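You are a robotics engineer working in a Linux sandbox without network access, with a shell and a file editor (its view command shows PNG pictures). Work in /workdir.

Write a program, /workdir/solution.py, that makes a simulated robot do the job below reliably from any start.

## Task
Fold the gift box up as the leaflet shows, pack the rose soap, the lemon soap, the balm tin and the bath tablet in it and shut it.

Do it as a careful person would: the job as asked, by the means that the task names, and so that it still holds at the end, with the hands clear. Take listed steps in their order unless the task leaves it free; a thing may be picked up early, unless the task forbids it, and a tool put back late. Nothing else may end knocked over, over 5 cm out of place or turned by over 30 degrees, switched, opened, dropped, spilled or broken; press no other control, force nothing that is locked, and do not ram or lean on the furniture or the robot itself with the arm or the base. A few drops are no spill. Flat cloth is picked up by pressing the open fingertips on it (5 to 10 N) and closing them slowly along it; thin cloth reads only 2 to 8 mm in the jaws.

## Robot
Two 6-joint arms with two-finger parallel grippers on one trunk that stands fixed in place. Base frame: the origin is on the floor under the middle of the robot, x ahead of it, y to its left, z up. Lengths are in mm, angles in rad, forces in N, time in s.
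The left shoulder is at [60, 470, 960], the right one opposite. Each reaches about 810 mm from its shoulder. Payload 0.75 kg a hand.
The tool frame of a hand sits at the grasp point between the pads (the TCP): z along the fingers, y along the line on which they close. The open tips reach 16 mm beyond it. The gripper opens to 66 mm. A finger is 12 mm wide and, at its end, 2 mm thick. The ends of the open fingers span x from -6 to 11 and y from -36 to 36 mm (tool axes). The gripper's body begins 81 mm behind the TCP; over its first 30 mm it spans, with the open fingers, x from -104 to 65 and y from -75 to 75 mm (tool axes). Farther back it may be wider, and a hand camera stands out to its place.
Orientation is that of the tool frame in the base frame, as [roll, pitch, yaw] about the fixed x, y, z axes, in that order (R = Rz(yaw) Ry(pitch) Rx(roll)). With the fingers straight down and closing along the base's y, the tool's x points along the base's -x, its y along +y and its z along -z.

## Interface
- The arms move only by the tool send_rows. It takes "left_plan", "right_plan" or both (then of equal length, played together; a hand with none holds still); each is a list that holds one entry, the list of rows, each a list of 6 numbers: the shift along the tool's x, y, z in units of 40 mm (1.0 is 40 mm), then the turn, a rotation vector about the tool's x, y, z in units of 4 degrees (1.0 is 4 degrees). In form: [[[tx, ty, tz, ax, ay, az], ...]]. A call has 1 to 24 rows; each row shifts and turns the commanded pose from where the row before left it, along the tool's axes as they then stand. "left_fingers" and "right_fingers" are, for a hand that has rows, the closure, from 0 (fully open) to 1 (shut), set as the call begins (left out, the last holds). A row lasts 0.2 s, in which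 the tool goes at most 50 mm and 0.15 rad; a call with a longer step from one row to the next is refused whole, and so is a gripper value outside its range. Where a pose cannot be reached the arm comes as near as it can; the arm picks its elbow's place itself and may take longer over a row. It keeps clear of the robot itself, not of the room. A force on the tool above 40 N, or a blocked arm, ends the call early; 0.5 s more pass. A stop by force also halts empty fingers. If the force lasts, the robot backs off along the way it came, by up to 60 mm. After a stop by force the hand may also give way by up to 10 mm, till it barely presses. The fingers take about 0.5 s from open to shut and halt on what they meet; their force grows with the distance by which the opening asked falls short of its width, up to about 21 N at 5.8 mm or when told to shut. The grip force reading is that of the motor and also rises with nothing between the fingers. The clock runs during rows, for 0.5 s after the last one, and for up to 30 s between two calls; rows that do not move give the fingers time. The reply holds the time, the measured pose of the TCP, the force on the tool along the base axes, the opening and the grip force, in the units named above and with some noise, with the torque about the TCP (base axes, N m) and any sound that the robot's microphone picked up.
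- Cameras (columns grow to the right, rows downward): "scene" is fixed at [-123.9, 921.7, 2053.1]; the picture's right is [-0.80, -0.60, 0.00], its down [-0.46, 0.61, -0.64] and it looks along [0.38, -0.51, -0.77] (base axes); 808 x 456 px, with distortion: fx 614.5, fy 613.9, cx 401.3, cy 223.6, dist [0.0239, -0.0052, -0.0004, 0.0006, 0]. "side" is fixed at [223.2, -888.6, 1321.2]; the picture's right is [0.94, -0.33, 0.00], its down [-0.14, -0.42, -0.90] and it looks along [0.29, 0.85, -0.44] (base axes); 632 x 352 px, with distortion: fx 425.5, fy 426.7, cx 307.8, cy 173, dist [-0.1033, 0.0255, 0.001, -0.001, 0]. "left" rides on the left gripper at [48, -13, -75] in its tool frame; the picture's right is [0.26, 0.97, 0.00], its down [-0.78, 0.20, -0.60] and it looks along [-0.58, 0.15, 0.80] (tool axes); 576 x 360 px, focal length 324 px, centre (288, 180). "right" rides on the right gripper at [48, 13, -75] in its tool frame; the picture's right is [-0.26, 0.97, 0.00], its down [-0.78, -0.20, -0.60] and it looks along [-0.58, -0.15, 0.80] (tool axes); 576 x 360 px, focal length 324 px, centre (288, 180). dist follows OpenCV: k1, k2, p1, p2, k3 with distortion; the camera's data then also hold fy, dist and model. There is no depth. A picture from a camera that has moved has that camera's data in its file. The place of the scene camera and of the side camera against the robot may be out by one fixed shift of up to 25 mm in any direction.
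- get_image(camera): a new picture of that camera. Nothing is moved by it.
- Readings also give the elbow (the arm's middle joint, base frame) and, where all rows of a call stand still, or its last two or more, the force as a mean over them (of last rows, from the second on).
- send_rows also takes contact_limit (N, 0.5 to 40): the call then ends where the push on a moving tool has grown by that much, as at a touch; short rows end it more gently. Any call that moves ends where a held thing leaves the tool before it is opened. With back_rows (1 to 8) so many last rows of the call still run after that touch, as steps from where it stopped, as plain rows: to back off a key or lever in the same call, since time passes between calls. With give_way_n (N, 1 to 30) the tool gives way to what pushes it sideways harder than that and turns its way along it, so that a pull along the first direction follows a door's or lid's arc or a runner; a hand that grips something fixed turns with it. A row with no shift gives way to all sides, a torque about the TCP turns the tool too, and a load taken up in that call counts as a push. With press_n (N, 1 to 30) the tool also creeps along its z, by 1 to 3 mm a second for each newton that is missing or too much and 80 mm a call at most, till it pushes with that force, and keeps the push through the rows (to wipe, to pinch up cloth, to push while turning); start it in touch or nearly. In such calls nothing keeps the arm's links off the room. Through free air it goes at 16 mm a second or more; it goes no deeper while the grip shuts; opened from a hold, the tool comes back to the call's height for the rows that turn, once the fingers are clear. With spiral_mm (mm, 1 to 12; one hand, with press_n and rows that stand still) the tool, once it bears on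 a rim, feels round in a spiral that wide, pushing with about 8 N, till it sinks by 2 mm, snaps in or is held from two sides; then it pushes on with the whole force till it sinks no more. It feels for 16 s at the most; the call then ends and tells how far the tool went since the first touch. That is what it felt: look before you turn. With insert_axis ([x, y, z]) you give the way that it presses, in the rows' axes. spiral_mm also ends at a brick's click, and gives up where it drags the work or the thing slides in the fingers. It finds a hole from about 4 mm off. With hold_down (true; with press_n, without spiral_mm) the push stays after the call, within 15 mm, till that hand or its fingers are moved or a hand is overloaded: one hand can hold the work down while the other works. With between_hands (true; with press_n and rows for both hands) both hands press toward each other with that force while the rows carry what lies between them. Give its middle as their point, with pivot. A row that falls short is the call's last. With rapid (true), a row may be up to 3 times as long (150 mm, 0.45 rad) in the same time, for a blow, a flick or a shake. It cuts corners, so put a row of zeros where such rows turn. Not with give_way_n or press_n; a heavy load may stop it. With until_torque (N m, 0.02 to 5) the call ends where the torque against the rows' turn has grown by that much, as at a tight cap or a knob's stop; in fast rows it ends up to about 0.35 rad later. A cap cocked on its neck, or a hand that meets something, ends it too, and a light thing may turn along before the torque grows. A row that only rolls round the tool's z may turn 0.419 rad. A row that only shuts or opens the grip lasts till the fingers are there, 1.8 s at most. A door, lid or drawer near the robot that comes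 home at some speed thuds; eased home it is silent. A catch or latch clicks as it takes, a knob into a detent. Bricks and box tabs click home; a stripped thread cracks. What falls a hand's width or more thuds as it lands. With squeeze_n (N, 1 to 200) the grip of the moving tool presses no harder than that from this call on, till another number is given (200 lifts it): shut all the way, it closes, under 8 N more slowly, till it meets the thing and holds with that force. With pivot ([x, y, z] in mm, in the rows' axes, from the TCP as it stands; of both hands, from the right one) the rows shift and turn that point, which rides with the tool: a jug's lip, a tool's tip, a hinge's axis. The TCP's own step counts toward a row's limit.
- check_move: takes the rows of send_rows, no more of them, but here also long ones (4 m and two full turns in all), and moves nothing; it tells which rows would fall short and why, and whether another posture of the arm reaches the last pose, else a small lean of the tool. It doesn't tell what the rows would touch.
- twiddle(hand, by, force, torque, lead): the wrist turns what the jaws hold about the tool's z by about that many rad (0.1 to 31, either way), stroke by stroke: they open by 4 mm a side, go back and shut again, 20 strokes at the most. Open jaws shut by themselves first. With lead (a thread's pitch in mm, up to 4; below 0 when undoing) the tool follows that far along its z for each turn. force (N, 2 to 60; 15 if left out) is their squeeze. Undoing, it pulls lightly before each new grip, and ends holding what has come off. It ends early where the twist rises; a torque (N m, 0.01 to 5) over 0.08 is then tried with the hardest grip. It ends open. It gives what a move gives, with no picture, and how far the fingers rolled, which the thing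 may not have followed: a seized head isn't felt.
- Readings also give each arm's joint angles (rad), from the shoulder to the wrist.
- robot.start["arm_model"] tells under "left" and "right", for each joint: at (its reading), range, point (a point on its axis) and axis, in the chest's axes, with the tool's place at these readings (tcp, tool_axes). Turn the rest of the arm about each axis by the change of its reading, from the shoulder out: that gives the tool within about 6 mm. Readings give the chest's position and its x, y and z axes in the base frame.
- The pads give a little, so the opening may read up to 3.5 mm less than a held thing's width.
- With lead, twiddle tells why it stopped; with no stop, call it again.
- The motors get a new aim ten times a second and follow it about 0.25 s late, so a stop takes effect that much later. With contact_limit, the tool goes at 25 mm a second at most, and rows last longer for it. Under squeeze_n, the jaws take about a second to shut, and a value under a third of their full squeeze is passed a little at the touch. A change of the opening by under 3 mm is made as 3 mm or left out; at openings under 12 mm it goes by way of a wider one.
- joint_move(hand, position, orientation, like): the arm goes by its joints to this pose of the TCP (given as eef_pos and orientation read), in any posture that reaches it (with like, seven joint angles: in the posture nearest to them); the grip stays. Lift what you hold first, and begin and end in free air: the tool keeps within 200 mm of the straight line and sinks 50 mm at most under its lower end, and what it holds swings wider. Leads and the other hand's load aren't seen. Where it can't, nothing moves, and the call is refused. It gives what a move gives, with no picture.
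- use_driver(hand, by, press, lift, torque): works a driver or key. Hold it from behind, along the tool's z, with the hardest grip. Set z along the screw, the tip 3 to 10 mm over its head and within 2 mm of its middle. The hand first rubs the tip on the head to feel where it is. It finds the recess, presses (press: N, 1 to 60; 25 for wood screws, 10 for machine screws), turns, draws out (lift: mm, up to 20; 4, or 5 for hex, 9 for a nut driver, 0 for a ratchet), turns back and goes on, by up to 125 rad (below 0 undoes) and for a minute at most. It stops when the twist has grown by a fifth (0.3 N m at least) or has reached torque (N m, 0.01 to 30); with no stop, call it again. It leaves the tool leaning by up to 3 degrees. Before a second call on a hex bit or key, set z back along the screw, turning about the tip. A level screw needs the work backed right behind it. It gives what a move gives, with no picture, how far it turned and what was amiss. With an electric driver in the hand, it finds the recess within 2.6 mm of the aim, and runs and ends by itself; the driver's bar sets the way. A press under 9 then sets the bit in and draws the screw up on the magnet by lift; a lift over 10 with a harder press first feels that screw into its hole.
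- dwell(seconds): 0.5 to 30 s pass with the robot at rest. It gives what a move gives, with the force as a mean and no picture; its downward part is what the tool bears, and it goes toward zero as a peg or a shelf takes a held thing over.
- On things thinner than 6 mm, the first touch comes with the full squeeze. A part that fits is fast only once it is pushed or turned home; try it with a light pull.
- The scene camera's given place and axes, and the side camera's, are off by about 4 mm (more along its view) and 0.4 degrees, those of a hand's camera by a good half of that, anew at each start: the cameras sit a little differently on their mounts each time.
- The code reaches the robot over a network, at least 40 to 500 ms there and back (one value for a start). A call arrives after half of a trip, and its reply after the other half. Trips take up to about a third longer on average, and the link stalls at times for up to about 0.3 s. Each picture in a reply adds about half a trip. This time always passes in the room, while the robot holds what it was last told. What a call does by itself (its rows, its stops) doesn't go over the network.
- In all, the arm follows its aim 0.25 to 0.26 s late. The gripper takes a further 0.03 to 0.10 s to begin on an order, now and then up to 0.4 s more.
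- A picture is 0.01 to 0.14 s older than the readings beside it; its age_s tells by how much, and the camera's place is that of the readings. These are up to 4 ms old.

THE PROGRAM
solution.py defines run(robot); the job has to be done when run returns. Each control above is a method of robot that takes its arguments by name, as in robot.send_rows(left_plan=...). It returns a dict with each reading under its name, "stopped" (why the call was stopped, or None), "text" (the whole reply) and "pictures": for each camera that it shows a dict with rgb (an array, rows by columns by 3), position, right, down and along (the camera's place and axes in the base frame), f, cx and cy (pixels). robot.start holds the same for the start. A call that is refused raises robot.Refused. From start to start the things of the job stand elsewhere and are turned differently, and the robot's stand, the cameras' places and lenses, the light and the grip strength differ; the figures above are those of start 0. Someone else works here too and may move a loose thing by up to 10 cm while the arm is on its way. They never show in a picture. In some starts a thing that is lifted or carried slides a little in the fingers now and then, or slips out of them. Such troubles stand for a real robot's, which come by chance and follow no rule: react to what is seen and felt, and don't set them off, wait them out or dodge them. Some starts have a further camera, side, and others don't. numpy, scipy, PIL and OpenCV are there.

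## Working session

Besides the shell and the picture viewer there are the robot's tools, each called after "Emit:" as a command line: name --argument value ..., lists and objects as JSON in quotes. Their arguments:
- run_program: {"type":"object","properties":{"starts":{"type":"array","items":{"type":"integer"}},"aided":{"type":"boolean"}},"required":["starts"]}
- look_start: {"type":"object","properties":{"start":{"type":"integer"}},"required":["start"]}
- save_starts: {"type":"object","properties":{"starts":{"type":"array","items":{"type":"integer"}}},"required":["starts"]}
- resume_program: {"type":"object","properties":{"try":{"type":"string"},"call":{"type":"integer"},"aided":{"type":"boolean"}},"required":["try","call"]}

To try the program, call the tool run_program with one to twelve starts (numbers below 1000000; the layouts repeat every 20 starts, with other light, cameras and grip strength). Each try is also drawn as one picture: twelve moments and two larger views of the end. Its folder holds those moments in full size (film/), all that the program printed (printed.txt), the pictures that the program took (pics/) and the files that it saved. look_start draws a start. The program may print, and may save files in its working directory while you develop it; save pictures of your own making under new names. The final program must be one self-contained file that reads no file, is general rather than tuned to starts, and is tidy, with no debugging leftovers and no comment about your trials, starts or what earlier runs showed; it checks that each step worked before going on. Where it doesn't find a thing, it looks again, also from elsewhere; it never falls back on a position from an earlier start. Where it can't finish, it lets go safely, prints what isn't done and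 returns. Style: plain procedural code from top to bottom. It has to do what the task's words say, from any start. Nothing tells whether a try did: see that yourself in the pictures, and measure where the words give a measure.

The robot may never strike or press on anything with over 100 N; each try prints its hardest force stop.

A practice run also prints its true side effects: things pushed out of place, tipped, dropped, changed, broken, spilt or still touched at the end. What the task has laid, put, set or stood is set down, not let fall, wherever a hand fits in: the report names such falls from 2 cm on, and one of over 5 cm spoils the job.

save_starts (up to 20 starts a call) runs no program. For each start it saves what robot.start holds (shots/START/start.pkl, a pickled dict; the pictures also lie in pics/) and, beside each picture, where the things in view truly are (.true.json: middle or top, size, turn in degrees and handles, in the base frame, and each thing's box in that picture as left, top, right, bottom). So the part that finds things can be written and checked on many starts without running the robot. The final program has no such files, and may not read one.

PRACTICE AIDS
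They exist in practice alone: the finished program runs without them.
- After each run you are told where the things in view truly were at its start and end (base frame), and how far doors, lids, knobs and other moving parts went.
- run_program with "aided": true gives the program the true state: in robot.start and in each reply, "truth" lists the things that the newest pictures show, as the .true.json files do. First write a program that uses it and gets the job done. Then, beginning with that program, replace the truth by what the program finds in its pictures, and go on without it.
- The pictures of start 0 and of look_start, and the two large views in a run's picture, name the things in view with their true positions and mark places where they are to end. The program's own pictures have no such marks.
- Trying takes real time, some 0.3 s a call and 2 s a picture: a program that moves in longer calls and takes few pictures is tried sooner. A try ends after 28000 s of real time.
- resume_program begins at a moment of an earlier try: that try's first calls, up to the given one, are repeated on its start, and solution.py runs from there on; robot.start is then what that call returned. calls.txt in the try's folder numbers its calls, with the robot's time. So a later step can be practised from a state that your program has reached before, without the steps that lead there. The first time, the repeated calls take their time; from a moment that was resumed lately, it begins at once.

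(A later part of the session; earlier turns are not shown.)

Emit:
run_program --starts '[180,181,182,183,184,185,186,187,188,189]'

```text
start 180: the program ran to its end; ended at 970 s after 418 calls; force stops 0; side effects: none; picture: runs/159_start180/film.png
truly, at the start (base frame, mm): gift box middle [532.0, -156.0, 839.0], turned -173.0 degrees; rose soap middle [555.0, 175.0, 847.0], turned -71.0 degrees; gift box inside top [532.0, -158.0, 841.0], turned -173.0 degrees; lemon soap middle [451.0, 73.0, 847.0], turned -69.0 degrees; balm tin middle [529.0, 85.0, 847.0], turned -6.0 degrees; bath tablet middle [468.0, 184.0, 847.0], turned 10.0 degrees; gift box right front ear middle [422.0, -64.0, 839.0], turned to -0.0 degrees (shut 90.0, open 0.0); gift box right side middle [435.0, -168.0, 839.0], turned to 0.0 degrees (shut 90.0, open 0.0); gift box front wall middle [519.0, -53.0, 839.0], turned to -0.0 degrees (shut 90.0, open 0.0); gift box right back ear middle [448.0, -270.0, 839.0], turned to 0.0 degrees (shut 90.0, open 0.0); gift box wall top middle [516.0, -29.0, 839.0], turned to 0.0 degrees (shut 90.0, open 0.0); gift box inner wall middle [513.0, -4.0, 839.0], turned to 0.0 degrees (shut 90.0, open 0.0); gift box back wall middle [545.0, -258.0, 839.0], turned to -0.0 degrees (shut 90.0, open 0.0); gift box left front ear middle [616.0, -39.0, 839.0], turned to -0.0 degrees (shut 90.0, open 0.0); gift box right lid wing middle [470.0, -370.0, 839.0], turned to 0.0 degrees (shut 90.0, open 0.0); gift box left side middle [630.0, -144.0, 839.0], turned to 0.0 degrees (shut 90.0, open 0.0)
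truly, at the end (base frame, mm): gift box middle [443.0, 64.0, 839.0], turned -178.0 degrees; rose soap middle [472.0, 31.0, 850.0], turned -87.0 degrees; gift box inside top [443.0, 62.0, 841.0], turned -178.0 degrees; lemon soap middle [412.0, 29.0, 850.0], turned -87.0 degrees; balm tin middle [408.0, 86.0, 850.0], turned -24.0 degrees; bath tablet middle [470.0, 91.0, 850.0], turned 11.0 degrees; gift box right front ear middle [390.0, 140.0, 861.0], turned to 89.5 degrees (shut 90.0, open 0.0); gift box wall top middle [440.0, 142.0, 883.0], turned to 90.6 degrees (shut 90.0, open 0.0); gift box front wall middle [439.0, 146.0, 861.0], turned to 89.3 degrees (shut 90.0, open 0.0); gift box inner wall middle [440.0, 138.0, 861.0], turned to 88.5 degrees (shut 90.0, open 0.0); gift box lid flap middle [440.0, 134.0, 865.0], turned to 86.3 degrees (shut 90.0, open 0.0); gift box left front ear middle [489.0, 144.0, 861.0], turned to 89.5 degrees (shut 90.0, open 0.0); gift box right side middle [366.0, 61.0, 861.0], turned to 89.1 degrees (shut 90.0, open 0.0); gift box right lid wing middle [371.0, 57.0, 866.0], turned to 91.9 degrees (shut 90.0, open 0.0); wax pot's bail middle [675.0, -480.0, 899.0], turned to -0.0 degrees (shut 0.0, open 180.0)
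truly, parts that move: gift box right front ear turns from 90 (shut) to 0 (open) degrees: -0 at the start, -69.7 to 163.2 on the way, 89.5 at the end; gift box right side turns from 90 (shut) to 0 (open) degrees: 0 at the start, 0 to 158.2 on the way, 89.1 at the end; gift box front wall turns from 90 (shut) to 0 (open) degrees: -0 at the start, -0 to 89.8 on the way, 89.3 at the end; gift box right back ear turns from 90 (shut) to 0 (open) degrees: 0 at the start, -66 to 165.2 on the way, 89.3 at the end; gift box wall top turns from 90 (shut) to 0 (open) degrees: 0 at the start, -0.1 to 115.7 on the way, 90.6 at the end; gift box inner wall turns from 90 (shut) to 0 (open) degrees: 0 at the start, 0 to 97.7 on the way, 88.5 at the end; gift box back wall turns from 90 (shut) to 0 (open) degrees: -0 at the start, -1.5 to 90.6 on the way, 87 at the end; gift box left front ear turns from 90 (shut) to 0 (open) degrees: -0 at the start, -73 to 169 on the way, 89.5 at the end
The box is folded, packed and shut.

start 181: the program ran to its end; ended at 1003 s after 419 calls; force stops 0; side effects: none; picture: runs/159_start181/film.png
truly, at the start (base frame, mm): gift box middle [529.0, -156.0, 839.0], turned -172.0 degrees; rose soap middle [530.0, 163.0, 847.0], turned -100.0 degrees; gift box inside top [529.0, -157.0, 841.0], turned -172.0 degrees; lemon soap middle [453.0, 98.0, 847.0], turned -86.0 degrees; balm tin middle [557.0, 72.0, 847.0], turned 4.0 degrees; bath tablet middle [455.0, 170.0, 847.0], turned 14.0 degrees; gift box right front ear middle [418.0, -64.0, 839.0], turned to -0.0 degrees (shut 90.0, open 0.0); gift box right side middle [432.0, -169.0, 839.0], turned to 0.0 degrees (shut 90.0, open 0.0); gift box inner wall middle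 [509.0, -4.0, 839.0], turned to 0.0 degrees (shut 90.0, open 0.0); UV steriliser start button middle [643.0, 250.0, 868.0], slid to -0.0 (shut 0.0, open 2.0); gift box front wall middle [516.0, -53.0, 839.0], turned to -0.0 degrees (shut 90.0, open 0.0); gift box wall top middle [512.0, -29.0, 839.0], turned to 0.0 degrees (shut 90.0, open 0.0); gift box right back ear middle [446.0, -270.0, 839.0], turned to 0.0 degrees (shut 90.0, open 0.0); UV steriliser lid middle [699.0, 320.0, 905.0], turned to -0.0 degrees (shut 0.0, open 105.0); make-up drawer middle [550.0, 177.0, 703.0], slid to 0.0 (shut 0.0, open 360.0); gift box back wall middle [543.0, -258.0, 839.0], turned to -0.0 degrees (shut 90.0, open 0.0)
truly, at the end (base frame, mm): gift box middle [442.0, 60.0, 839.0], turned -179.0 degrees; rose soap middle [471.0, 30.0, 850.0], turned -89.0 degrees; gift box inside top [442.0, 59.0, 841.0], turned -179.0 degrees; lemon soap middle [411.0, 28.0, 850.0], turned -90.0 degrees; balm tin middle [410.0, 87.0, 850.0], turned -35.0 degrees; bath tablet middle [471.0, 92.0, 850.0], turned 14.0 degrees; gift box right front ear middle [391.0, 138.0, 861.0], turned to 89.5 degrees (shut 90.0, open 0.0); gift box wall top middle [441.0, 139.0, 883.0], turned to 89.1 degrees (shut 90.0, open 0.0); gift box front wall middle [441.0, 142.0, 861.0], turned to 89.4 degrees (shut 90.0, open 0.0); gift box inner wall middle [441.0, 136.0, 861.0], turned to 91.5 degrees (shut 90.0, open 0.0); gift box lid flap middle [441.0, 132.0, 865.0], turned to 86.3 degrees (shut 90.0, open 0.0); gift box left front ear middle [491.0, 140.0, 861.0], turned to 89.5 degrees (shut 90.0, open 0.0); gift box right side middle [365.0, 59.0, 861.0], turned to 89.0 degrees (shut 90.0, open 0.0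); gift box right lid wing middle [371.0, 56.0, 866.0], turned to 92.6 degrees (shut 90.0, open 0.0); wax pot's bail middle [675.0, -480.0, 899.0], turned to -0.0 degrees (shut 0.0, open 180.0)
truly, parts that move: gift box right front ear turns from 90 (shut) to 0 (open) degrees: -0 at the start, -68.6 to 169.3 on the way, 89.5 at the end; gift box right side turns from 90 (shut) to 0 (open) degrees: 0 at the start, 0 to 157.8 on the way, 89 at the end; gift box inner wall turns from 90 (shut) to 0 (open) degrees: 0 at the start, 0 to 97.9 on the way, 91.5 at the end; UV steriliser start button slides from 0 (shut) to 2 (open) mm: -0 at the start, -0 to -0 on the way, -0 at the end; gift box front wall turns from 90 (shut) to 0 (open) degrees: -0 at the start, -0 to 91.3 on the way, 89.4 at the end; gift box wall top turns from 90 (shut) to 0 (open) degrees: 0 at the start, -0.1 to 115.4 on the way, 89.1 at the end; gift box right back ear turns from 90 (shut) to 0 (open) degrees: 0 at the start, -64.7 to 164.6 on the way, 89.4 at the end; UV steriliser lid turns from 0 (shut) to 105 (open) degrees: -0 at the start, -0 to -0 on the way, -0 at the end
The box is folded, packed and shut.

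start 182: the program ran to its end; ended at 999 s after 457 calls; force stops 0; side effects: none; picture: runs/159_start182/film.png
truly, at the start (base frame, mm): gift box middle [384.0, -102.0, 839.0], turned -171.0 degrees; rose soap middle [444.0, 224.0, 847.0], turned -110.0 degrees; gift box inside top [384.0, -103.0, 841.0], turned -171.0 degrees; lemon soap middle [360.0, 144.0, 847.0], turned -77.0 degrees; balm tin middle [444.0, 143.0, 847.0], turned 8.0 degrees; bath tablet middle [351.0, 236.0, 847.0], turned -13.0 degrees; gift box right front ear middle [271.0, -12.0, 839.0], turned to -0.0 degrees (shut 90.0, open 0.0); gift box right side middle [287.0, -117.0, 839.0], turned to 0.0 degrees (shut 90.0, open 0.0); gift box front wall middle [368.0, 1.0, 839.0], turned to -0.0 degrees (shut 90.0, open 0.0); gift box wall top middle [364.0, 25.0, 839.0], turned to 0.0 degrees (shut 90.0, open 0.0); gift box inner wall middle [361.0, 49.0, 839.0], turned to 0.0 degrees (shut 90.0, open 0.0); gift box right back ear middle [303.0, -218.0, 839.0], turned to 0.0 degrees (shut 90.0, open 0.0); UV steriliser start button middle [544.0, 300.0, 868.0], slid to -0.0 (shut 0.0, open 2.0); gift box back wall middle [400.0, -204.0, 839.0], turned to -0.0 degrees (shut 90.0, open 0.0); gift box left front ear middle [465.0, 18.0, 839.0], turned to -0.0 degrees (shut 90.0, open 0.0); gift box left side middle [481.0, -87.0, 839.0], turned to 0.0 degrees (shut 90.0, open 0.0)
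truly, at the end (base frame, mm): gift box middle [386.0, 62.0, 839.0], turned -179.0 degrees; rose soap middle [416.0, 31.0, 850.0], turned -89.0 degrees; gift box inside top [386.0, 60.0, 841.0], turned -179.0 degrees; lemon soap middle [355.0, 33.0, 850.0], turned -90.0 degrees; balm tin middle [354.0, 88.0, 850.0], turned 72.0 degrees; bath tablet middle [415.0, 91.0, 850.0], turned -11.0 degrees; wax pot's bail middle [575.0, -430.0, 899.0], turned to -0.0 degrees (shut 0.0, open 180.0); gift box wall top middle [385.0, 140.0, 883.0], turned to 82.8 degrees (shut 90.0, open 0.0); gift box right front ear middle [335.0, 139.0, 861.0], turned to 89.5 degrees (shut 90.0, open 0.0); UV steriliser start button middle [544.0, 300.0, 868.0], slid to -0.0 (shut 0.0, open 2.0); UV steriliser lid middle [599.0, 370.0, 905.0], turned to -0.0 degrees (shut 0.0, open 105.0); gift box front wall middle [385.0, 143.0, 861.0], turned to 89.4 degrees (shut 90.0, open 0.0); gift box inner wall middle [385.0, 137.0, 862.0], turned to 97.6 degrees (shut 90.0, open 0.0); gift box lid flap middle [385.0, 133.0, 866.0], turned to 86.2 degrees (shut 90.0, open 0.0); gift box left front ear middle [435.0, 141.0, 861.0], turned to 89.5 degrees (shut 90.0, open 0.0); wax pot middle [610.0, -430.0, 871.0], turned -90.0 degrees
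truly, parts that move: gift box right front ear turns from 90 (shut) to 0 (open) degrees: -0 at the start, -69.2 to 169 on the way, 89.5 at the end; gift box right side turns from 90 (shut) to 0 (open) degrees: 0 at the start, 0 to 157.9 on the way, 89 at the end; gift box front wall turns from 90 (shut) to 0 (open) degrees: -0 at the start, -0 to 90.7 on the way, 89.4 at the end; gift box wall top turns from 90 (shut) to 0 (open) degrees: 0 at the start, -0.1 to 98.3 on the way, 82.8 at the end; gift box inner wall turns from 90 (shut) to 0 (open) degrees: 0 at the start, 0 to 111.2 on the way, 97.6 at the end; gift box right back ear turns from 90 (shut) to 0 (open) degrees: 0 at the start, -63.9 to 166.6 on the way, 89.4 at the end; UV steriliser start button slides from 0 (shut) to 2 (open) mm: -0 at the start, -0 to -0 on the way, -0 at the end; gift box back wall turns from 90 (shut) to 0 (open) degrees: -0 at the start, -1.5 to 90.6 on the way, 87.9 at the end
The box is folded, packed and shut.

start 183: the program ran to its end; ended at 1063 s after 432 calls; force stops 0; side effects: none; picture: runs/159_start183/film.png
truly, at the start (base frame, mm): gift box middle [382.0, -101.0, 839.0], turned -176.0 degrees; rose soap middle [408.0, 237.0, 847.0], turned -88.0 degrees; gift box inside top [382.0, -102.0, 841.0], turned -176.0 degrees; lemon soap middle [317.0, 146.0, 847.0], turned -88.0 degrees; balm tin middle [408.0, 141.0, 847.0], turned 4.0 degrees; bath tablet middle [307.0, 236.0, 847.0], turned -11.0 degrees; gift box right front ear middle [277.0, -2.0, 839.0], turned to -0.0 degrees (shut 90.0, open 0.0); gift box right side middle [284.0, -107.0, 839.0], turned to 0.0 degrees (shut 90.0, open 0.0); gift box front wall middle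 [375.0, 2.0, 839.0], turned to -0.0 degrees (shut 90.0, open 0.0); gift box wall top middle [374.0, 27.0, 839.0], turned to 0.0 degrees (shut 90.0, open 0.0); gift box inner wall middle [372.0, 52.0, 839.0], turned to 0.0 degrees (shut 90.0, open 0.0); gift box right back ear middle [292.0, -210.0, 839.0], turned to 0.0 degrees (shut 90.0, open 0.0); gift box left front ear middle [473.0, 11.0, 839.0], turned to -0.0 degrees (shut 90.0, open 0.0); gift box back wall middle [389.0, -204.0, 839.0], turned to -0.0 degrees (shut 90.0, open 0.0); gift box left side middle [480.0, -94.0, 839.0], turned to 0.0 degrees (shut 90.0, open 0.0); gift box leaflet middle [586.0, -16.0, 977.0], turned -90.0 degrees
truly, at the end (base frame, mm): gift box middle [340.0, 57.0, 839.0], turned -179.0 degrees; rose soap middle [370.0, 24.0, 850.0], turned -89.0 degrees; gift box inside top [340.0, 55.0, 841.0], turned -179.0 degrees; lemon soap middle [310.0, 23.0, 850.0], turned -89.0 degrees; balm tin middle [311.0, 81.0, 850.0], turned 7.0 degrees; bath tablet middle [369.0, 81.0, 850.0], turned -8.0 degrees; wax pot's bail middle [525.0, -430.0, 899.0], turned to -0.0 degrees (shut 0.0, open 180.0); UV steriliser lid middle [549.0, 370.0, 905.0], turned to -0.0 degrees (shut 0.0, open 105.0); gift box wall top middle [339.0, 135.0, 883.0], turned to 88.9 degrees (shut 90.0, open 0.0); UV steriliser middle [550.0, 370.0, 868.0], turned -90.0 degrees; wax pot middle [560.0, -430.0, 871.0], turned -90.0 degrees; gift box right front ear middle [290.0, 135.0, 861.0], turned to 89.5 degrees (shut 90.0, open 0.0); gift box front wall middle [339.0, 139.0, 861.0], turned to 89.4 degrees (shut 90.0, open 0.0); gift box inner wall middle [339.0, 132.0, 861.0], turned to 91.7 degrees (shut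 90.0, open 0.0); gift box lid flap middle [339.0, 128.0, 865.0], turned to 86.3 degrees (shut 90.0, open 0.0); gift box left front ear middle [389.0, 136.0, 861.0], turned to 89.5 degrees (shut 90.0, open 0.0)
truly, parts that move: gift box right front ear turns from 90 (shut) to 0 (open) degrees: -0 at the start, -33.2 to 165.2 on the way, 89.5 at the end; gift box right side turns from 90 (shut) to 0 (open) degrees: 0 at the start, 0 to 148.2 on the way, 89 at the end; gift box front wall turns from 90 (shut) to 0 (open) degrees: -0 at the start, -0 to 91.9 on the way, 89.4 at the end; gift box wall top turns from 90 (shut) to 0 (open) degrees: 0 at the start, 0 to 118.9 on the way, 88.9 at the end; gift box inner wall turns from 90 (shut) to 0 (open) degrees: 0 at the start, 0 to 106.9 on the way, 91.7 at the end; gift box right back ear turns from 90 (shut) to 0 (open) degrees: 0 at the start, -33.2 to 166.5 on the way, 89.6 at the end; gift box left front ear turns from 90 (shut) to 0 (open) degrees: -0 at the start, -72.7 to 163.8 on the way, 89.5 at the end; gift box back wall turns from 90 (shut) to 0 (open) degrees: -0 at the start, -1.5 to 90.6 on the way, 88.3 at the end
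The box is folded, packed and shut.

start 184: the program ran to its end; ended at 1037 s after 444 calls; force stops 0; side effects: none; picture: runs/159_start184/film.png
truly, at the start (base frame, mm): gift box middle [335.0, -254.0, 839.0], turned -169.0 degrees; rose soap middle [393.0, 54.0, 847.0], turned -87.0 degrees; gift box inside top [335.0, -255.0, 841.0], turned -169.0 degrees; lemon soap middle [304.0, -17.0, 847.0], turned -83.0 degrees; balm tin middle [404.0, -11.0, 847.0], turned 5.0 degrees; bath tablet middle [320.0, 83.0, 847.0], turned -5.0 degrees; gift box front wall middle [316.0, -152.0, 839.0], turned to -0.0 degrees (shut 90.0, open 0.0); gift box left side middle [431.0, -236.0, 839.0], turned to 0.0 degrees (shut 90.0, open 0.0); gift box left front ear middle [412.0, -132.0, 839.0], turned to -0.0 degrees (shut 90.0, open 0.0); gift box wall top middle [311.0, -128.0, 839.0], turned to 0.0 degrees (shut 90.0, open 0.0); gift box inner wall middle [307.0, -104.0, 839.0], turned to 0.0 degrees (shut 90.0, open 0.0); gift box leaflet middle [586.0, -166.0, 977.0], turned -90.0 degrees; gift box right side middle [238.0, -272.0, 839.0], turned to 0.0 degrees (shut 90.0, open 0.0); gift box right front ear middle [219.0, -168.0, 839.0], turned to -0.0 degrees (shut 90.0, open 0.0); gift box back wall middle [354.0, -355.0, 839.0], turned to -0.0 degrees (shut 90.0, open 0.0); gift box left back ear middle [450.0, -336.0, 839.0], turned to 0.0 degrees (shut 90.0, open 0.0)
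truly, at the end (base frame, mm): gift box middle [339.0, 54.0, 839.0], turned -179.0 degrees; rose soap middle [367.0, 24.0, 850.0], turned -89.0 degrees; gift box inside top [339.0, 52.0, 841.0], turned -179.0 degrees; lemon soap middle [309.0, 21.0, 850.0], turned -89.0 degrees; balm tin middle [307.0, 79.0, 850.0], turned 10.0 degrees; bath tablet middle [365.0, 84.0, 850.0], turned -8.0 degrees; wax pot's bail middle [525.0, -580.0, 899.0], turned to -0.0 degrees (shut 0.0, open 180.0); gift box wall top middle [337.0, 132.0, 883.0], turned to 88.7 degrees (shut 90.0, open 0.0); gift box right front ear middle [287.0, 131.0, 861.0], turned to 89.5 degrees (shut 90.0, open 0.0); gift box front wall middle [337.0, 136.0, 861.0], turned to 89.4 degrees (shut 90.0, open 0.0); gift box inner wall middle [337.0, 129.0, 861.0], turned to 91.9 degrees (shut 90.0, open 0.0); gift box lid flap middle [337.0, 125.0, 865.0], turned to 84.7 degrees (shut 90.0, open 0.0); spectacles middle [580.0, -450.0, 848.0], turned -90.0 degrees; gift box left front ear middle [387.0, 133.0, 861.0], turned to 89.5 degrees (shut 90.0, open 0.0); steamer nozzle middle [646.0, -350.0, 1003.0], turned to -0.0 degrees (shut 0.0, open 30.0); UV steriliser lid middle [549.0, 220.0, 905.0], turned to -0.0 degrees (shut 0.0, open 105.0)
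truly, parts that move: gift box front wall turns from 90 (shut) to 0 (open) degrees: -0 at the start, -0 to 90 on the way, 89.4 at the end; gift box left side turns from 90 (shut) to 0 (open) degrees: 0 at the start, 0 to 159.3 on the way, 88.9 at the end; gift box left front ear turns from 90 (shut) to 0 (open) degrees: -0 at the start, -72.8 to 165.7 on the way, 89.5 at the end; gift box wall top turns from 90 (shut) to 0 (open) degrees: 0 at the start, 0 to 118.7 on the way, 88.7 at the end; gift box inner wall turns from 90 (shut) to 0 (open) degrees: 0 at the start, 0 to 107.1 on the way, 91.9 at the end; gift box right side turns from 90 (shut) to 0 (open) degrees: 0 at the start, 0 to 157.4 on the way, 89.1 at the end; gift box right front ear turns from 90 (shut) to 0 (open) degrees: -0 at the start, -67.6 to 165.2 on the way, 89.5 at the end; gift box back wall turns from 90 (shut) to 0 (open) degrees: -0 at the start, -1.5 to 90.6 on the way, 86.9 at the end
The box is folded, packed and shut.

start 185: the program ran to its end; ended at 1092 s after 498 calls; force stops 0; side effects: none; picture: runs/159_start185/film.png
truly, at the start (base frame, mm): gift box middle [410.0, -100.0, 839.0], turned 180.0 degrees; rose soap middle [441.0, 216.0, 847.0], turned -105.0 degrees; gift box inside top [410.0, -102.0, 841.0], turned 180.0 degrees; lemon soap middle [341.0, 139.0, 847.0], turned -80.0 degrees; balm tin middle [426.0, 142.0, 847.0], turned -7.0 degrees; bath tablet middle [355.0, 224.0, 847.0], turned -4.0 degrees; gift box right side middle [312.0, -100.0, 839.0], turned to 0.0 degrees (shut 90.0, open 0.0); gift box right front ear middle [312.0, 5.0, 839.0], turned to -0.0 degrees (shut 90.0, open 0.0); gift box front wall middle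 [410.0, 3.0, 839.0], turned to -0.0 degrees (shut 90.0, open 0.0); gift box right back ear middle [312.0, -203.0, 839.0], turned to 0.0 degrees (shut 90.0, open 0.0); UV steriliser start button middle [544.0, 300.0, 868.0], slid to -0.0 (shut 0.0, open 2.0); gift box wall top middle [410.0, 28.0, 839.0], turned to 0.0 degrees (shut 90.0, open 0.0); gift box inner wall middle [410.0, 52.0, 839.0], turned to 0.0 degrees (shut 90.0, open 0.0); gift box back wall middle [410.0, -204.0, 839.0], turned to -0.0 degrees (shut 90.0, open 0.0); UV steriliser lid middle [599.0, 370.0, 905.0], turned to -0.0 degrees (shut 0.0, open 105.0); gift box left side middle [508.0, -100.0, 839.0], turned to 0.0 degrees (shut 90.0, open 0.0)
truly, at the end (base frame, mm): gift box middle [386.0, 61.0, 839.0], turned -180.0 degrees; rose soap middle [417.0, 29.0, 850.0], turned -91.0 degrees; gift box inside top [386.0, 59.0, 841.0], turned -180.0 degrees; lemon soap middle [354.0, 27.0, 850.0], turned -89.0 degrees; balm tin middle [353.0, 85.0, 850.0], turned -6.0 degrees; bath tablet middle [414.0, 88.0, 850.0], turned -5.0 degrees; wax pot's bail middle [575.0, -430.0, 899.0], turned to -0.0 degrees (shut 0.0, open 180.0); gift box wall top middle [385.0, 139.0, 883.0], turned to 88.8 degrees (shut 90.0, open 0.0); gift box right front ear middle [335.0, 139.0, 861.0], turned to 89.5 degrees (shut 90.0, open 0.0); UV steriliser lid middle [599.0, 370.0, 905.0], turned to -0.0 degrees (shut 0.0, open 105.0); gift box front wall middle [385.0, 143.0, 861.0], turned to 89.4 degrees (shut 90.0, open 0.0); gift box inner wall middle [385.0, 136.0, 861.0], turned to 91.8 degrees (shut 90.0, open 0.0); gift box lid flap middle [385.0, 132.0, 866.0], turned to 85.4 degrees (shut 90.0, open 0.0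); gift box left front ear middle [435.0, 140.0, 861.0], turned to 89.5 degrees (shut 90.0, open 0.0); UV steriliser middle [600.0, 370.0, 868.0], turned -90.0 degrees; wax pot middle [610.0, -430.0, 871.0], turned -90.0 degrees
truly, parts that move: gift box right side turns from 90 (shut) to 0 (open) degrees: 0 at the start, 0 to 156.1 on the way, 89.1 at the end; gift box right front ear turns from 90 (shut) to 0 (open) degrees: -0 at the start, -61.2 to 166.1 on the way, 89.5 at the end; gift box front wall turns from 90 (shut) to 0 (open) degrees: -0 at the start, -0 to 91.7 on the way, 89.4 at the end; gift box right back ear turns from 90 (shut) to 0 (open) degrees: 0 at the start, -61.1 to 167 on the way, 89.3 at the end; UV steriliser start button slides from 0 (shut) to 2 (open) mm: -0 at the start, -0 to -0 on the way, -0 at the end; gift box wall top turns from 90 (shut) to 0 (open) degrees: 0 at the start, 0 to 110.4 on the way, 88.8 at the end; gift box inner wall turns from 90 (shut) to 0 (open) degrees: 0 at the start, 0 to 103 on the way, 91.8 at the end; gift box back wall turns from 90 (shut) to 0 (open) degrees: -0 at the start, -1.4 to 90.6 on the way, 87.4 at the end
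The box is folded, packed and shut.

start 186: the program ran to its end; ended at 1170 s after 459 calls; force stops 0; side effects: none; picture: runs/159_start186/film.png
truly, at the start (base frame, mm): gift box middle [366.0, -205.0, 839.0], turned -176.0 degrees; rose soap middle [400.0, 134.0, 847.0], turned -86.0 degrees; gift box inside top [366.0, -207.0, 841.0], turned -176.0 degrees; lemon soap middle [323.0, 42.0, 847.0], turned -84.0 degrees; balm tin middle [392.0, 39.0, 847.0], turned 3.0 degrees; bath tablet middle [321.0, 109.0, 847.0], turned 4.0 degrees; gift box right side middle [268.0, -212.0, 839.0], turned to 0.0 degrees (shut 90.0, open 0.0); gift box left side middle [464.0, -198.0, 839.0], turned to 0.0 degrees (shut 90.0, open 0.0); gift box front wall middle [359.0, -102.0, 839.0], turned to -0.0 degrees (shut 90.0, open 0.0); gift box back wall middle [374.0, -308.0, 839.0], turned to -0.0 degrees (shut 90.0, open 0.0); gift box wall top middle [357.0, -77.0, 839.0], turned to 0.0 degrees (shut 90.0, open 0.0); gift box inner wall middle [355.0, -53.0, 839.0], turned to 0.0 degrees (shut 90.0, open 0.0); gift box right back ear middle [276.0, -314.0, 839.0], turned to 0.0 degrees (shut 90.0, open 0.0); gift box right front ear middle [261.0, -107.0, 839.0], turned to -0.0 degrees (shut 90.0, open 0.0); gift box left back ear middle [471.0, -300.0, 839.0], turned to 0.0 degrees (shut 90.0, open 0.0); gift box left front ear middle [456.0, -93.0, 839.0], turned to -0.0 degrees (shut 90.0, open 0.0)
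truly, at the end (base frame, mm): gift box middle [344.0, 55.0, 839.0], turned -180.0 degrees; rose soap middle [373.0, 19.0, 850.0], turned -90.0 degrees; gift box inside top [344.0, 53.0, 841.0], turned -180.0 degrees; lemon soap middle [311.0, 22.0, 850.0], turned -90.0 degrees; balm tin middle [313.0, 82.0, 850.0], turned -57.0 degrees; bath tablet middle [374.0, 83.0, 850.0], turned 5.0 degrees; wax pot's bail middle [525.0, -530.0, 899.0], turned to -0.0 degrees (shut 0.0, open 180.0); UV steriliser lid middle [549.0, 270.0, 905.0], turned to -0.0 degrees (shut 0.0, open 105.0); gift box wall top middle [344.0, 133.0, 883.0], turned to 88.1 degrees (shut 90.0, open 0.0); gift box right front ear middle [294.0, 133.0, 861.0], turned to 89.5 degrees (shut 90.0, open 0.0); gift box front wall middle [344.0, 136.0, 861.0], turned to 89.4 degrees (shut 90.0, open 0.0); gift box inner wall middle [344.0, 130.0, 862.0], turned to 92.5 degrees (shut 90.0, open 0.0); wax pot middle [560.0, -530.0, 871.0], turned -90.0 degrees; gift box lid flap middle [344.0, 126.0, 865.0], turned to 87.9 degrees (shut 90.0, open 0.0); UV steriliser start button middle [493.0, 200.0, 868.0], slid to -0.0 (shut 0.0, open 2.0); spectacles middle [580.0, -400.0, 848.0], turned -90.0 degrees
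truly, parts that move: gift box right side turns from 90 (shut) to 0 (open) degrees: 0 at the start, 0 to 157.6 on the way, 89 at the end; gift box left side turns from 90 (shut) to 0 (open) degrees: 0 at the start, 0 to 159.6 on the way, 89 at the end; gift box front wall turns from 90 (shut) to 0 (open) degrees: -0 at the start, -0 to 91 on the way, 89.4 at the end; gift box back wall turns from 90 (shut) to 0 (open) degrees: -0 at the start, -1.5 to 90.6 on the way, 89.4 at the end; gift box wall top turns from 90 (shut) to 0 (open) degrees: 0 at the start, -0.1 to 117.9 on the way, 88.1 at the end; gift box inner wall turns from 90 (shut) to 0 (open) degrees: 0 at the start, -0.1 to 99 on the way, 92.5 at the end; gift box right back ear turns from 90 (shut) to 0 (open) degrees: 0 at the start, -63.6 to 165.7 on the way, 89.5 at the end; gift box right front ear turns from 90 (shut) to 0 (open) degrees: -0 at the start, -68.1 to 164.6 on the way, 89.5 at the end
The box is folded, packed and shut.

start 187: the program ran to its end; ended at 1092 s after 430 calls; force stops 0; side effects: none; picture: runs/159_start187/film.png
truly, at the start (base frame, mm): gift box middle [410.0, -200.0, 839.0], turned 180.0 degrees; rose soap middle [425.0, 133.0, 847.0], turned -74.0 degrees; gift box inside top [410.0, -202.0, 841.0], turned 180.0 degrees; lemon soap middle [355.0, 33.0, 847.0], turned -89.0 degrees; balm tin middle [439.0, 38.0, 847.0], turned -26.0 degrees; bath tablet middle [354.0, 130.0, 847.0], turned -15.0 degrees; gift box right side middle [312.0, -200.0, 839.0], turned to 0.0 degrees (shut 90.0, open 0.0); gift box right front ear middle [312.0, -95.0, 839.0], turned to -0.0 degrees (shut 90.0, open 0.0); gift box front wall middle [410.0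, -97.0, 839.0], turned to -0.0 degrees (shut 90.0, open 0.0); gift box wall top middle [410.0, -72.0, 839.0], turned to 0.0 degrees (shut 90.0, open 0.0); gift box inner wall middle [410.0, -48.0, 839.0], turned to 0.0 degrees (shut 90.0, open 0.0); gift box right back ear middle [312.0, -303.0, 839.0], turned to 0.0 degrees (shut 90.0, open 0.0); gift box back wall middle [410.0, -304.0, 839.0], turned to -0.0 degrees (shut 90.0, open 0.0); gift box left side middle [508.0, -200.0, 839.0], turned to 0.0 degrees (shut 90.0, open 0.0); gift box left front ear middle [508.0, -95.0, 839.0], turned to -0.0 degrees (shut 90.0, open 0.0); gift box left back ear middle [508.0, -303.0, 839.0], turned to 0.0 degrees (shut 90.0, open 0.0)
truly, at the end (base frame, mm): gift box middle [385.0, 54.0, 839.0], turned 180.0 degrees; rose soap middle [414.0, 22.0, 850.0], turned -90.0 degrees; gift box inside top [385.0, 52.0, 841.0], turned 180.0 degrees; lemon soap middle [354.0, 22.0, 850.0], turned -90.0 degrees; balm tin middle [355.0, 79.0, 850.0], turned -28.0 degrees; bath tablet middle [413.0, 82.0, 850.0], turned -15.0 degrees; wax pot's bail middle [575.0, -530.0, 899.0], turned to -0.0 degrees (shut 0.0, open 180.0); gift box wall top middle [386.0, 132.0, 883.0], turned to 86.1 degrees (shut 90.0, open 0.0); gift box right front ear middle [336.0, 132.0, 861.0], turned to 89.5 degrees (shut 90.0, open 0.0); gift box front wall middle [386.0, 136.0, 861.0], turned to 89.4 degrees (shut 90.0, open 0.0); gift box inner wall middle [386.0, 129.0, 862.0], turned to 94.4 degrees (shut 90.0, open 0.0); gift box lid flap middle [386.0, 125.0, 865.0], turned to 85.0 degrees (shut 90.0, open 0.0); UV steriliser lid middle [599.0, 270.0, 905.0], turned to -0.0 degrees (shut 0.0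, open 105.0); gift box left front ear middle [435.0, 132.0, 861.0], turned to 89.5 degrees (shut 90.0, open 0.0); UV steriliser start button middle [543.0, 200.0, 868.0], slid to -0.0 (shut 0.0, open 2.0); wax pot middle [610.0, -530.0, 871.0], turned -90.0 degrees
truly, parts that move: gift box right side turns from 90 (shut) to 0 (open) degrees: 0 at the start, 0 to 149.9 on the way, 89.1 at the end; gift box right front ear turns from 90 (shut) to 0 (open) degrees: -0 at the start, -39.3 to 165.5 on the way, 89.5 at the end; gift box front wall turns from 90 (shut) to 0 (open) degrees: -0 at the start, -0 to 91.1 on the way, 89.4 at the end; gift box wall top turns from 90 (shut) to 0 (open) degrees: 0 at the start, -0.1 to 109.4 on the way, 86.1 at the end; gift box inner wall turns from 90 (shut) to 0 (open) degrees: 0 at the start, 0 to 111.1 on the way, 94.4 at the end; gift box right back ear turns from 90 (shut) to 0 (open) degrees: 0 at the start, -39.3 to 168.8 on the way, 89.3 at the end; gift box back wall turns from 90 (shut) to 0 (open) degrees: -0 at the start, -1.4 to 90.6 on the way, 86.9 at the end; gift box left side turns from 90 (shut) to 0 (open) degrees: 0 at the start, 0 to 159.6 on the way, 88.8 at the end
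The box is folded, packed and shut.

start 188: the program ran to its end; ended at 927 s after 408 calls; force stops 0; side effects: none; picture: runs/159_start188/film.png
truly, at the start (base frame, mm): gift box middle [506.0, -102.0, 839.0], turned -174.0 degrees; rose soap middle [534.0, 239.0, 847.0], turned -75.0 degrees; gift box inside top [507.0, -104.0, 841.0], turned -174.0 degrees; lemon soap middle [446.0, 140.0, 847.0], turned -83.0 degrees; balm tin middle [543.0, 137.0, 847.0], turned -11.0 degrees; bath tablet middle [454.0, 218.0, 847.0], turned -18.0 degrees; gift box right front ear middle [398.0, -7.0, 839.0], turned to -0.0 degrees (shut 90.0, open 0.0); gift box right side middle [409.0, -112.0, 839.0], turned to 0.0 degrees (shut 90.0, open 0.0); gift box right back ear middle [419.0, -214.0, 839.0], turned to 0.0 degrees (shut 90.0, open 0.0); gift box front wall middle [496.0, 1.0, 839.0], turned to -0.0 degrees (shut 90.0, open 0.0); gift box wall top middle [494.0, 26.0, 839.0], turned to 0.0 degrees (shut 90.0, open 0.0); gift box inner wall middle [491.0, 50.0, 839.0], turned to 0.0 degrees (shut 90.0, open 0.0); gift box back wall middle [517.0, -205.0, 839.0], turned to -0.0 degrees (shut 90.0, open 0.0); gift box right lid wing middle [439.0, -314.0, 839.0], turned to 0.0 degrees (shut 90.0, open 0.0); gift box left front ear middle [593.0, 13.0, 839.0], turned to -0.0 degrees (shut 90.0, open 0.0); gift box left side middle [604.0, -92.0, 839.0], turned to 0.0 degrees (shut 90.0, open 0.0)
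truly, at the end (base frame, mm): gift box middle [447.0, 59.0, 839.0], turned -180.0 degrees; rose soap middle [477.0, 24.0, 850.0], turned -90.0 degrees; gift box inside top [447.0, 57.0, 841.0], turned -180.0 degrees; lemon soap middle [416.0, 25.0, 850.0], turned -90.0 degrees; balm tin middle [417.0, 85.0, 850.0], turned -28.0 degrees; bath tablet middle [477.0, 84.0, 850.0], turned -17.0 degrees; gift box right front ear middle [397.0, 137.0, 861.0], turned to 89.5 degrees (shut 90.0, open 0.0); gift box wall top middle [447.0, 138.0, 883.0], turned to 90.0 degrees (shut 90.0, open 0.0); gift box front wall middle [447.0, 141.0, 861.0], turned to 89.4 degrees (shut 90.0, open 0.0); gift box inner wall middle [447.0, 134.0, 861.0], turned to 90.6 degrees (shut 90.0, open 0.0); gift box lid flap middle [447.0, 130.0, 865.0], turned to 84.8 degrees (shut 90.0, open 0.0); gift box left front ear middle [497.0, 138.0, 861.0], turned to 89.5 degrees (shut 90.0, open 0.0); wax pot's bail middle [675.0, -430.0, 899.0], turned to -0.0 degrees (shut 0.0, open 180.0); gift box right side middle [370.0, 59.0, 861.0], turned to 89.1 degrees (shut 90.0, open 0.0); gift box right lid wing middle [376.0, 55.0, 866.0], turned to 91.3 degrees (shut 90.0, open 0.0)
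truly, parts that move: gift box right front ear turns from 90 (shut) to 0 (open) degrees: -0 at the start, -72.2 to 163.9 on the way, 89.5 at the end; gift box right side turns from 90 (shut) to 0 (open) degrees: 0 at the start, 0 to 158.9 on the way, 89.1 at the end; gift box right back ear turns from 90 (shut) to 0 (open) degrees: 0 at the start, -66.3 to 164.5 on the way, 89.3 at the end; gift box front wall turns from 90 (shut) to 0 (open) degrees: -0 at the start, -0 to 90.3 on the way, 89.4 at the end; gift box wall top turns from 90 (shut) to 0 (open) degrees: 0 at the start, 0 to 113.4 on the way, 90 at the end; gift box inner wall turns from 90 (shut) to 0 (open) degrees: 0 at the start, 0 to 97.1 on the way, 90.6 at the end; gift box back wall turns from 90 (shut) to 0 (open) degrees: -0 at the start, -1.4 to 90.6 on the way, 86.9 at the end; gift box right lid wing turns from 90 (shut) to 0 (open) degrees: 0 at the start, 0 to 172 on the way, 91.3 at the end
The box is folded, packed and shut.

start 189: the program ran to its end; ended at 986 s after 413 calls; force stops 0; side effects: none; picture: runs/159_start189/film.png
truly, at the start (base frame, mm): gift box middle [332.0, -98.0, 839.0], turned 178.0 degrees; rose soap middle [404.0, 240.0, 847.0], turned -98.0 degrees; gift box inside top [332.0, -100.0, 841.0], turned 178.0 degrees; lemon soap middle [296.0, 146.0, 847.0], turned -85.0 degrees; balm tin middle [387.0, 149.0, 847.0], turned 1.0 degrees; bath tablet middle [288.0, 228.0, 847.0], turned 9.0 degrees; gift box right front ear middle [239.0, 11.0, 839.0], turned to -0.0 degrees (shut 90.0, open 0.0); gift box front wall middle [337.0, 5.0, 839.0], turned to -0.0 degrees (shut 90.0, open 0.0); gift box right side middle [234.0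, -94.0, 839.0], turned to 0.0 degrees (shut 90.0, open 0.0); gift box wall top middle [338.0, 30.0, 839.0], turned to 0.0 degrees (shut 90.0, open 0.0); gift box inner wall middle [339.0, 54.0, 839.0], turned to 0.0 degrees (shut 90.0, open 0.0); gift box left front ear middle [435.0, 3.0, 839.0], turned to -0.0 degrees (shut 90.0, open 0.0); gift box left side middle [430.0, -102.0, 839.0], turned to 0.0 degrees (shut 90.0, open 0.0); gift box right back ear middle [230.0, -196.0, 839.0], turned to 0.0 degrees (shut 90.0, open 0.0); gift box back wall middle [328.0, -201.0, 839.0], turned to -0.0 degrees (shut 90.0, open 0.0); UV steriliser start button middle [493.0, 300.0, 868.0], slid to -0.0 (shut 0.0, open 2.0)
truly, at the end (base frame, mm): gift box middle [342.0, 60.0, 839.0], turned 180.0 degrees; rose soap middle [372.0, 29.0, 850.0], turned -90.0 degrees; gift box inside top [342.0, 58.0, 841.0], turned 180.0 degrees; lemon soap middle [310.0, 29.0, 850.0], turned -90.0 degrees; balm tin middle [312.0, 87.0, 850.0], turned 3.0 degrees; bath tablet middle [373.0, 86.0, 850.0], turned 10.0 degrees; wax pot's bail middle [525.0, -430.0, 899.0], turned to -0.0 degrees (shut 0.0, open 180.0); UV steriliser lid middle [549.0, 370.0, 905.0], turned to -0.0 degrees (shut 0.0, open 105.0); gift box wall top middle [342.0, 138.0, 883.0], turned to 87.8 degrees (shut 90.0, open 0.0); UV steriliser middle [550.0, 370.0, 868.0], turned -90.0 degrees; gift box right front ear middle [292.0, 138.0, 861.0], turned to 89.5 degrees (shut 90.0, open 0.0); gift box front wall middle [342.0, 141.0, 861.0], turned to 89.3 degrees (shut 90.0, open 0.0); wax pot middle [560.0, -430.0, 871.0], turned -90.0 degrees; gift box inner wall middle [342.0, 135.0, 862.0], turned to 92.2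 degrees (shut 90.0, open 0.0); gift box lid flap middle [342.0, 130.0, 866.0], turned to 85.9 degrees (shut 90.0, open 0.0); gift box left front ear middle [392.0, 138.0, 861.0], turned to 89.5 degrees (shut 90.0, open 0.0)
truly, parts that move: gift box right front ear turns from 90 (shut) to 0 (open) degrees: -0 at the start, -69 to 165.4 on the way, 89.5 at the end; gift box front wall turns from 90 (shut) to 0 (open) degrees: -0 at the start, -0 to 91.1 on the way, 89.3 at the end; gift box right side turns from 90 (shut) to 0 (open) degrees: 0 at the start, 0 to 158 on the way, 89.1 at the end; gift box wall top turns from 90 (shut) to 0 (open) degrees: 0 at the start, 0 to 119.1 on the way, 87.8 at the end; gift box inner wall turns from 90 (shut) to 0 (open) degrees: 0 at the start, 0 to 106.8 on the way, 92.2 at the end; gift box left front ear turns from 90 (shut) to 0 (open) degrees: -0 at the start, -72.1 to 167.4 on the way, 89.5 at the end; gift box left side turns from 90 (shut) to 0 (open) degrees: 0 at the start, 0 to 159.2 on the way, 89.1 at the end; gift box right back ear turns from 90 (shut) to 0 (open) degrees: 0 at the start, -66.1 to 165.5 on the way, 89.3 at the end
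The box is folded, packed and shut.
```

```bash
cd /workdir && cat dev/ends.py; python3 dev/ends.py 159_; for d in runs/159_start*; do echo $d $(ls $d | tr '\n' ' ') | cut -c1-120; done | head -2; for d in runs/159_start*; do echo $d $(grep -ci "left the tool\|stopped\|thud\|refus" $d/calls.txt) $(cat $d/printed.txt); done; cmp solution.py dev/clean_v11.py && echo v11
```

```text
import sys,glob,cv2,numpy as np,os
# ends.py PREFIX : the program's last picture of each try
ds=sorted(sum((glob.glob('/workdir/runs/'+p+'*') for p in sys.argv[1:]),[]));ims=[]
for d in ds:
    f=sorted(glob.glob(d+'/pics/*.png')+glob.glob(d+'/pics/*.jpg'))[-1]
    im=cv2.resize(cv2.imread(f),(432,270),interpolation=cv2.INTER_AREA);cv2.putText(im,os.path.basename(d)[4:],(2,16),0,.55,(255,0,255),2);ims.append(im)
ims+=[ims[0]*0]*(-len(ims)%3);cv2.imwrite('/workdir/v/a.png',np.vstack([np.hstack(ims[i:i+3]) for i in range(0,len(ims),3)]))
runs/159_start180 calls.txt film film.png pics printed.txt solution.py
runs/159_start181 calls.txt film film.png pics printed.txt solution.py
runs/159_start180 0 The box is folded, packed and shut.
runs/159_start181 0 The box is folded, packed and shut.
runs/159_start182 0 The box is folded, packed and shut.
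runs/159_start183 0 The box is folded, packed and shut.
runs/159_start184 0 The box is folded, packed and shut.
runs/159_start185 0 The box is folded, packed and shut.
runs/159_start186 0 The box is folded, packed and shut.
runs/159_start187 0 The box is folded, packed and shut.
runs/159_start188 0 The box is folded, packed and shut.
runs/159_start189 0 The box is folded, packed and shut.
v11
```

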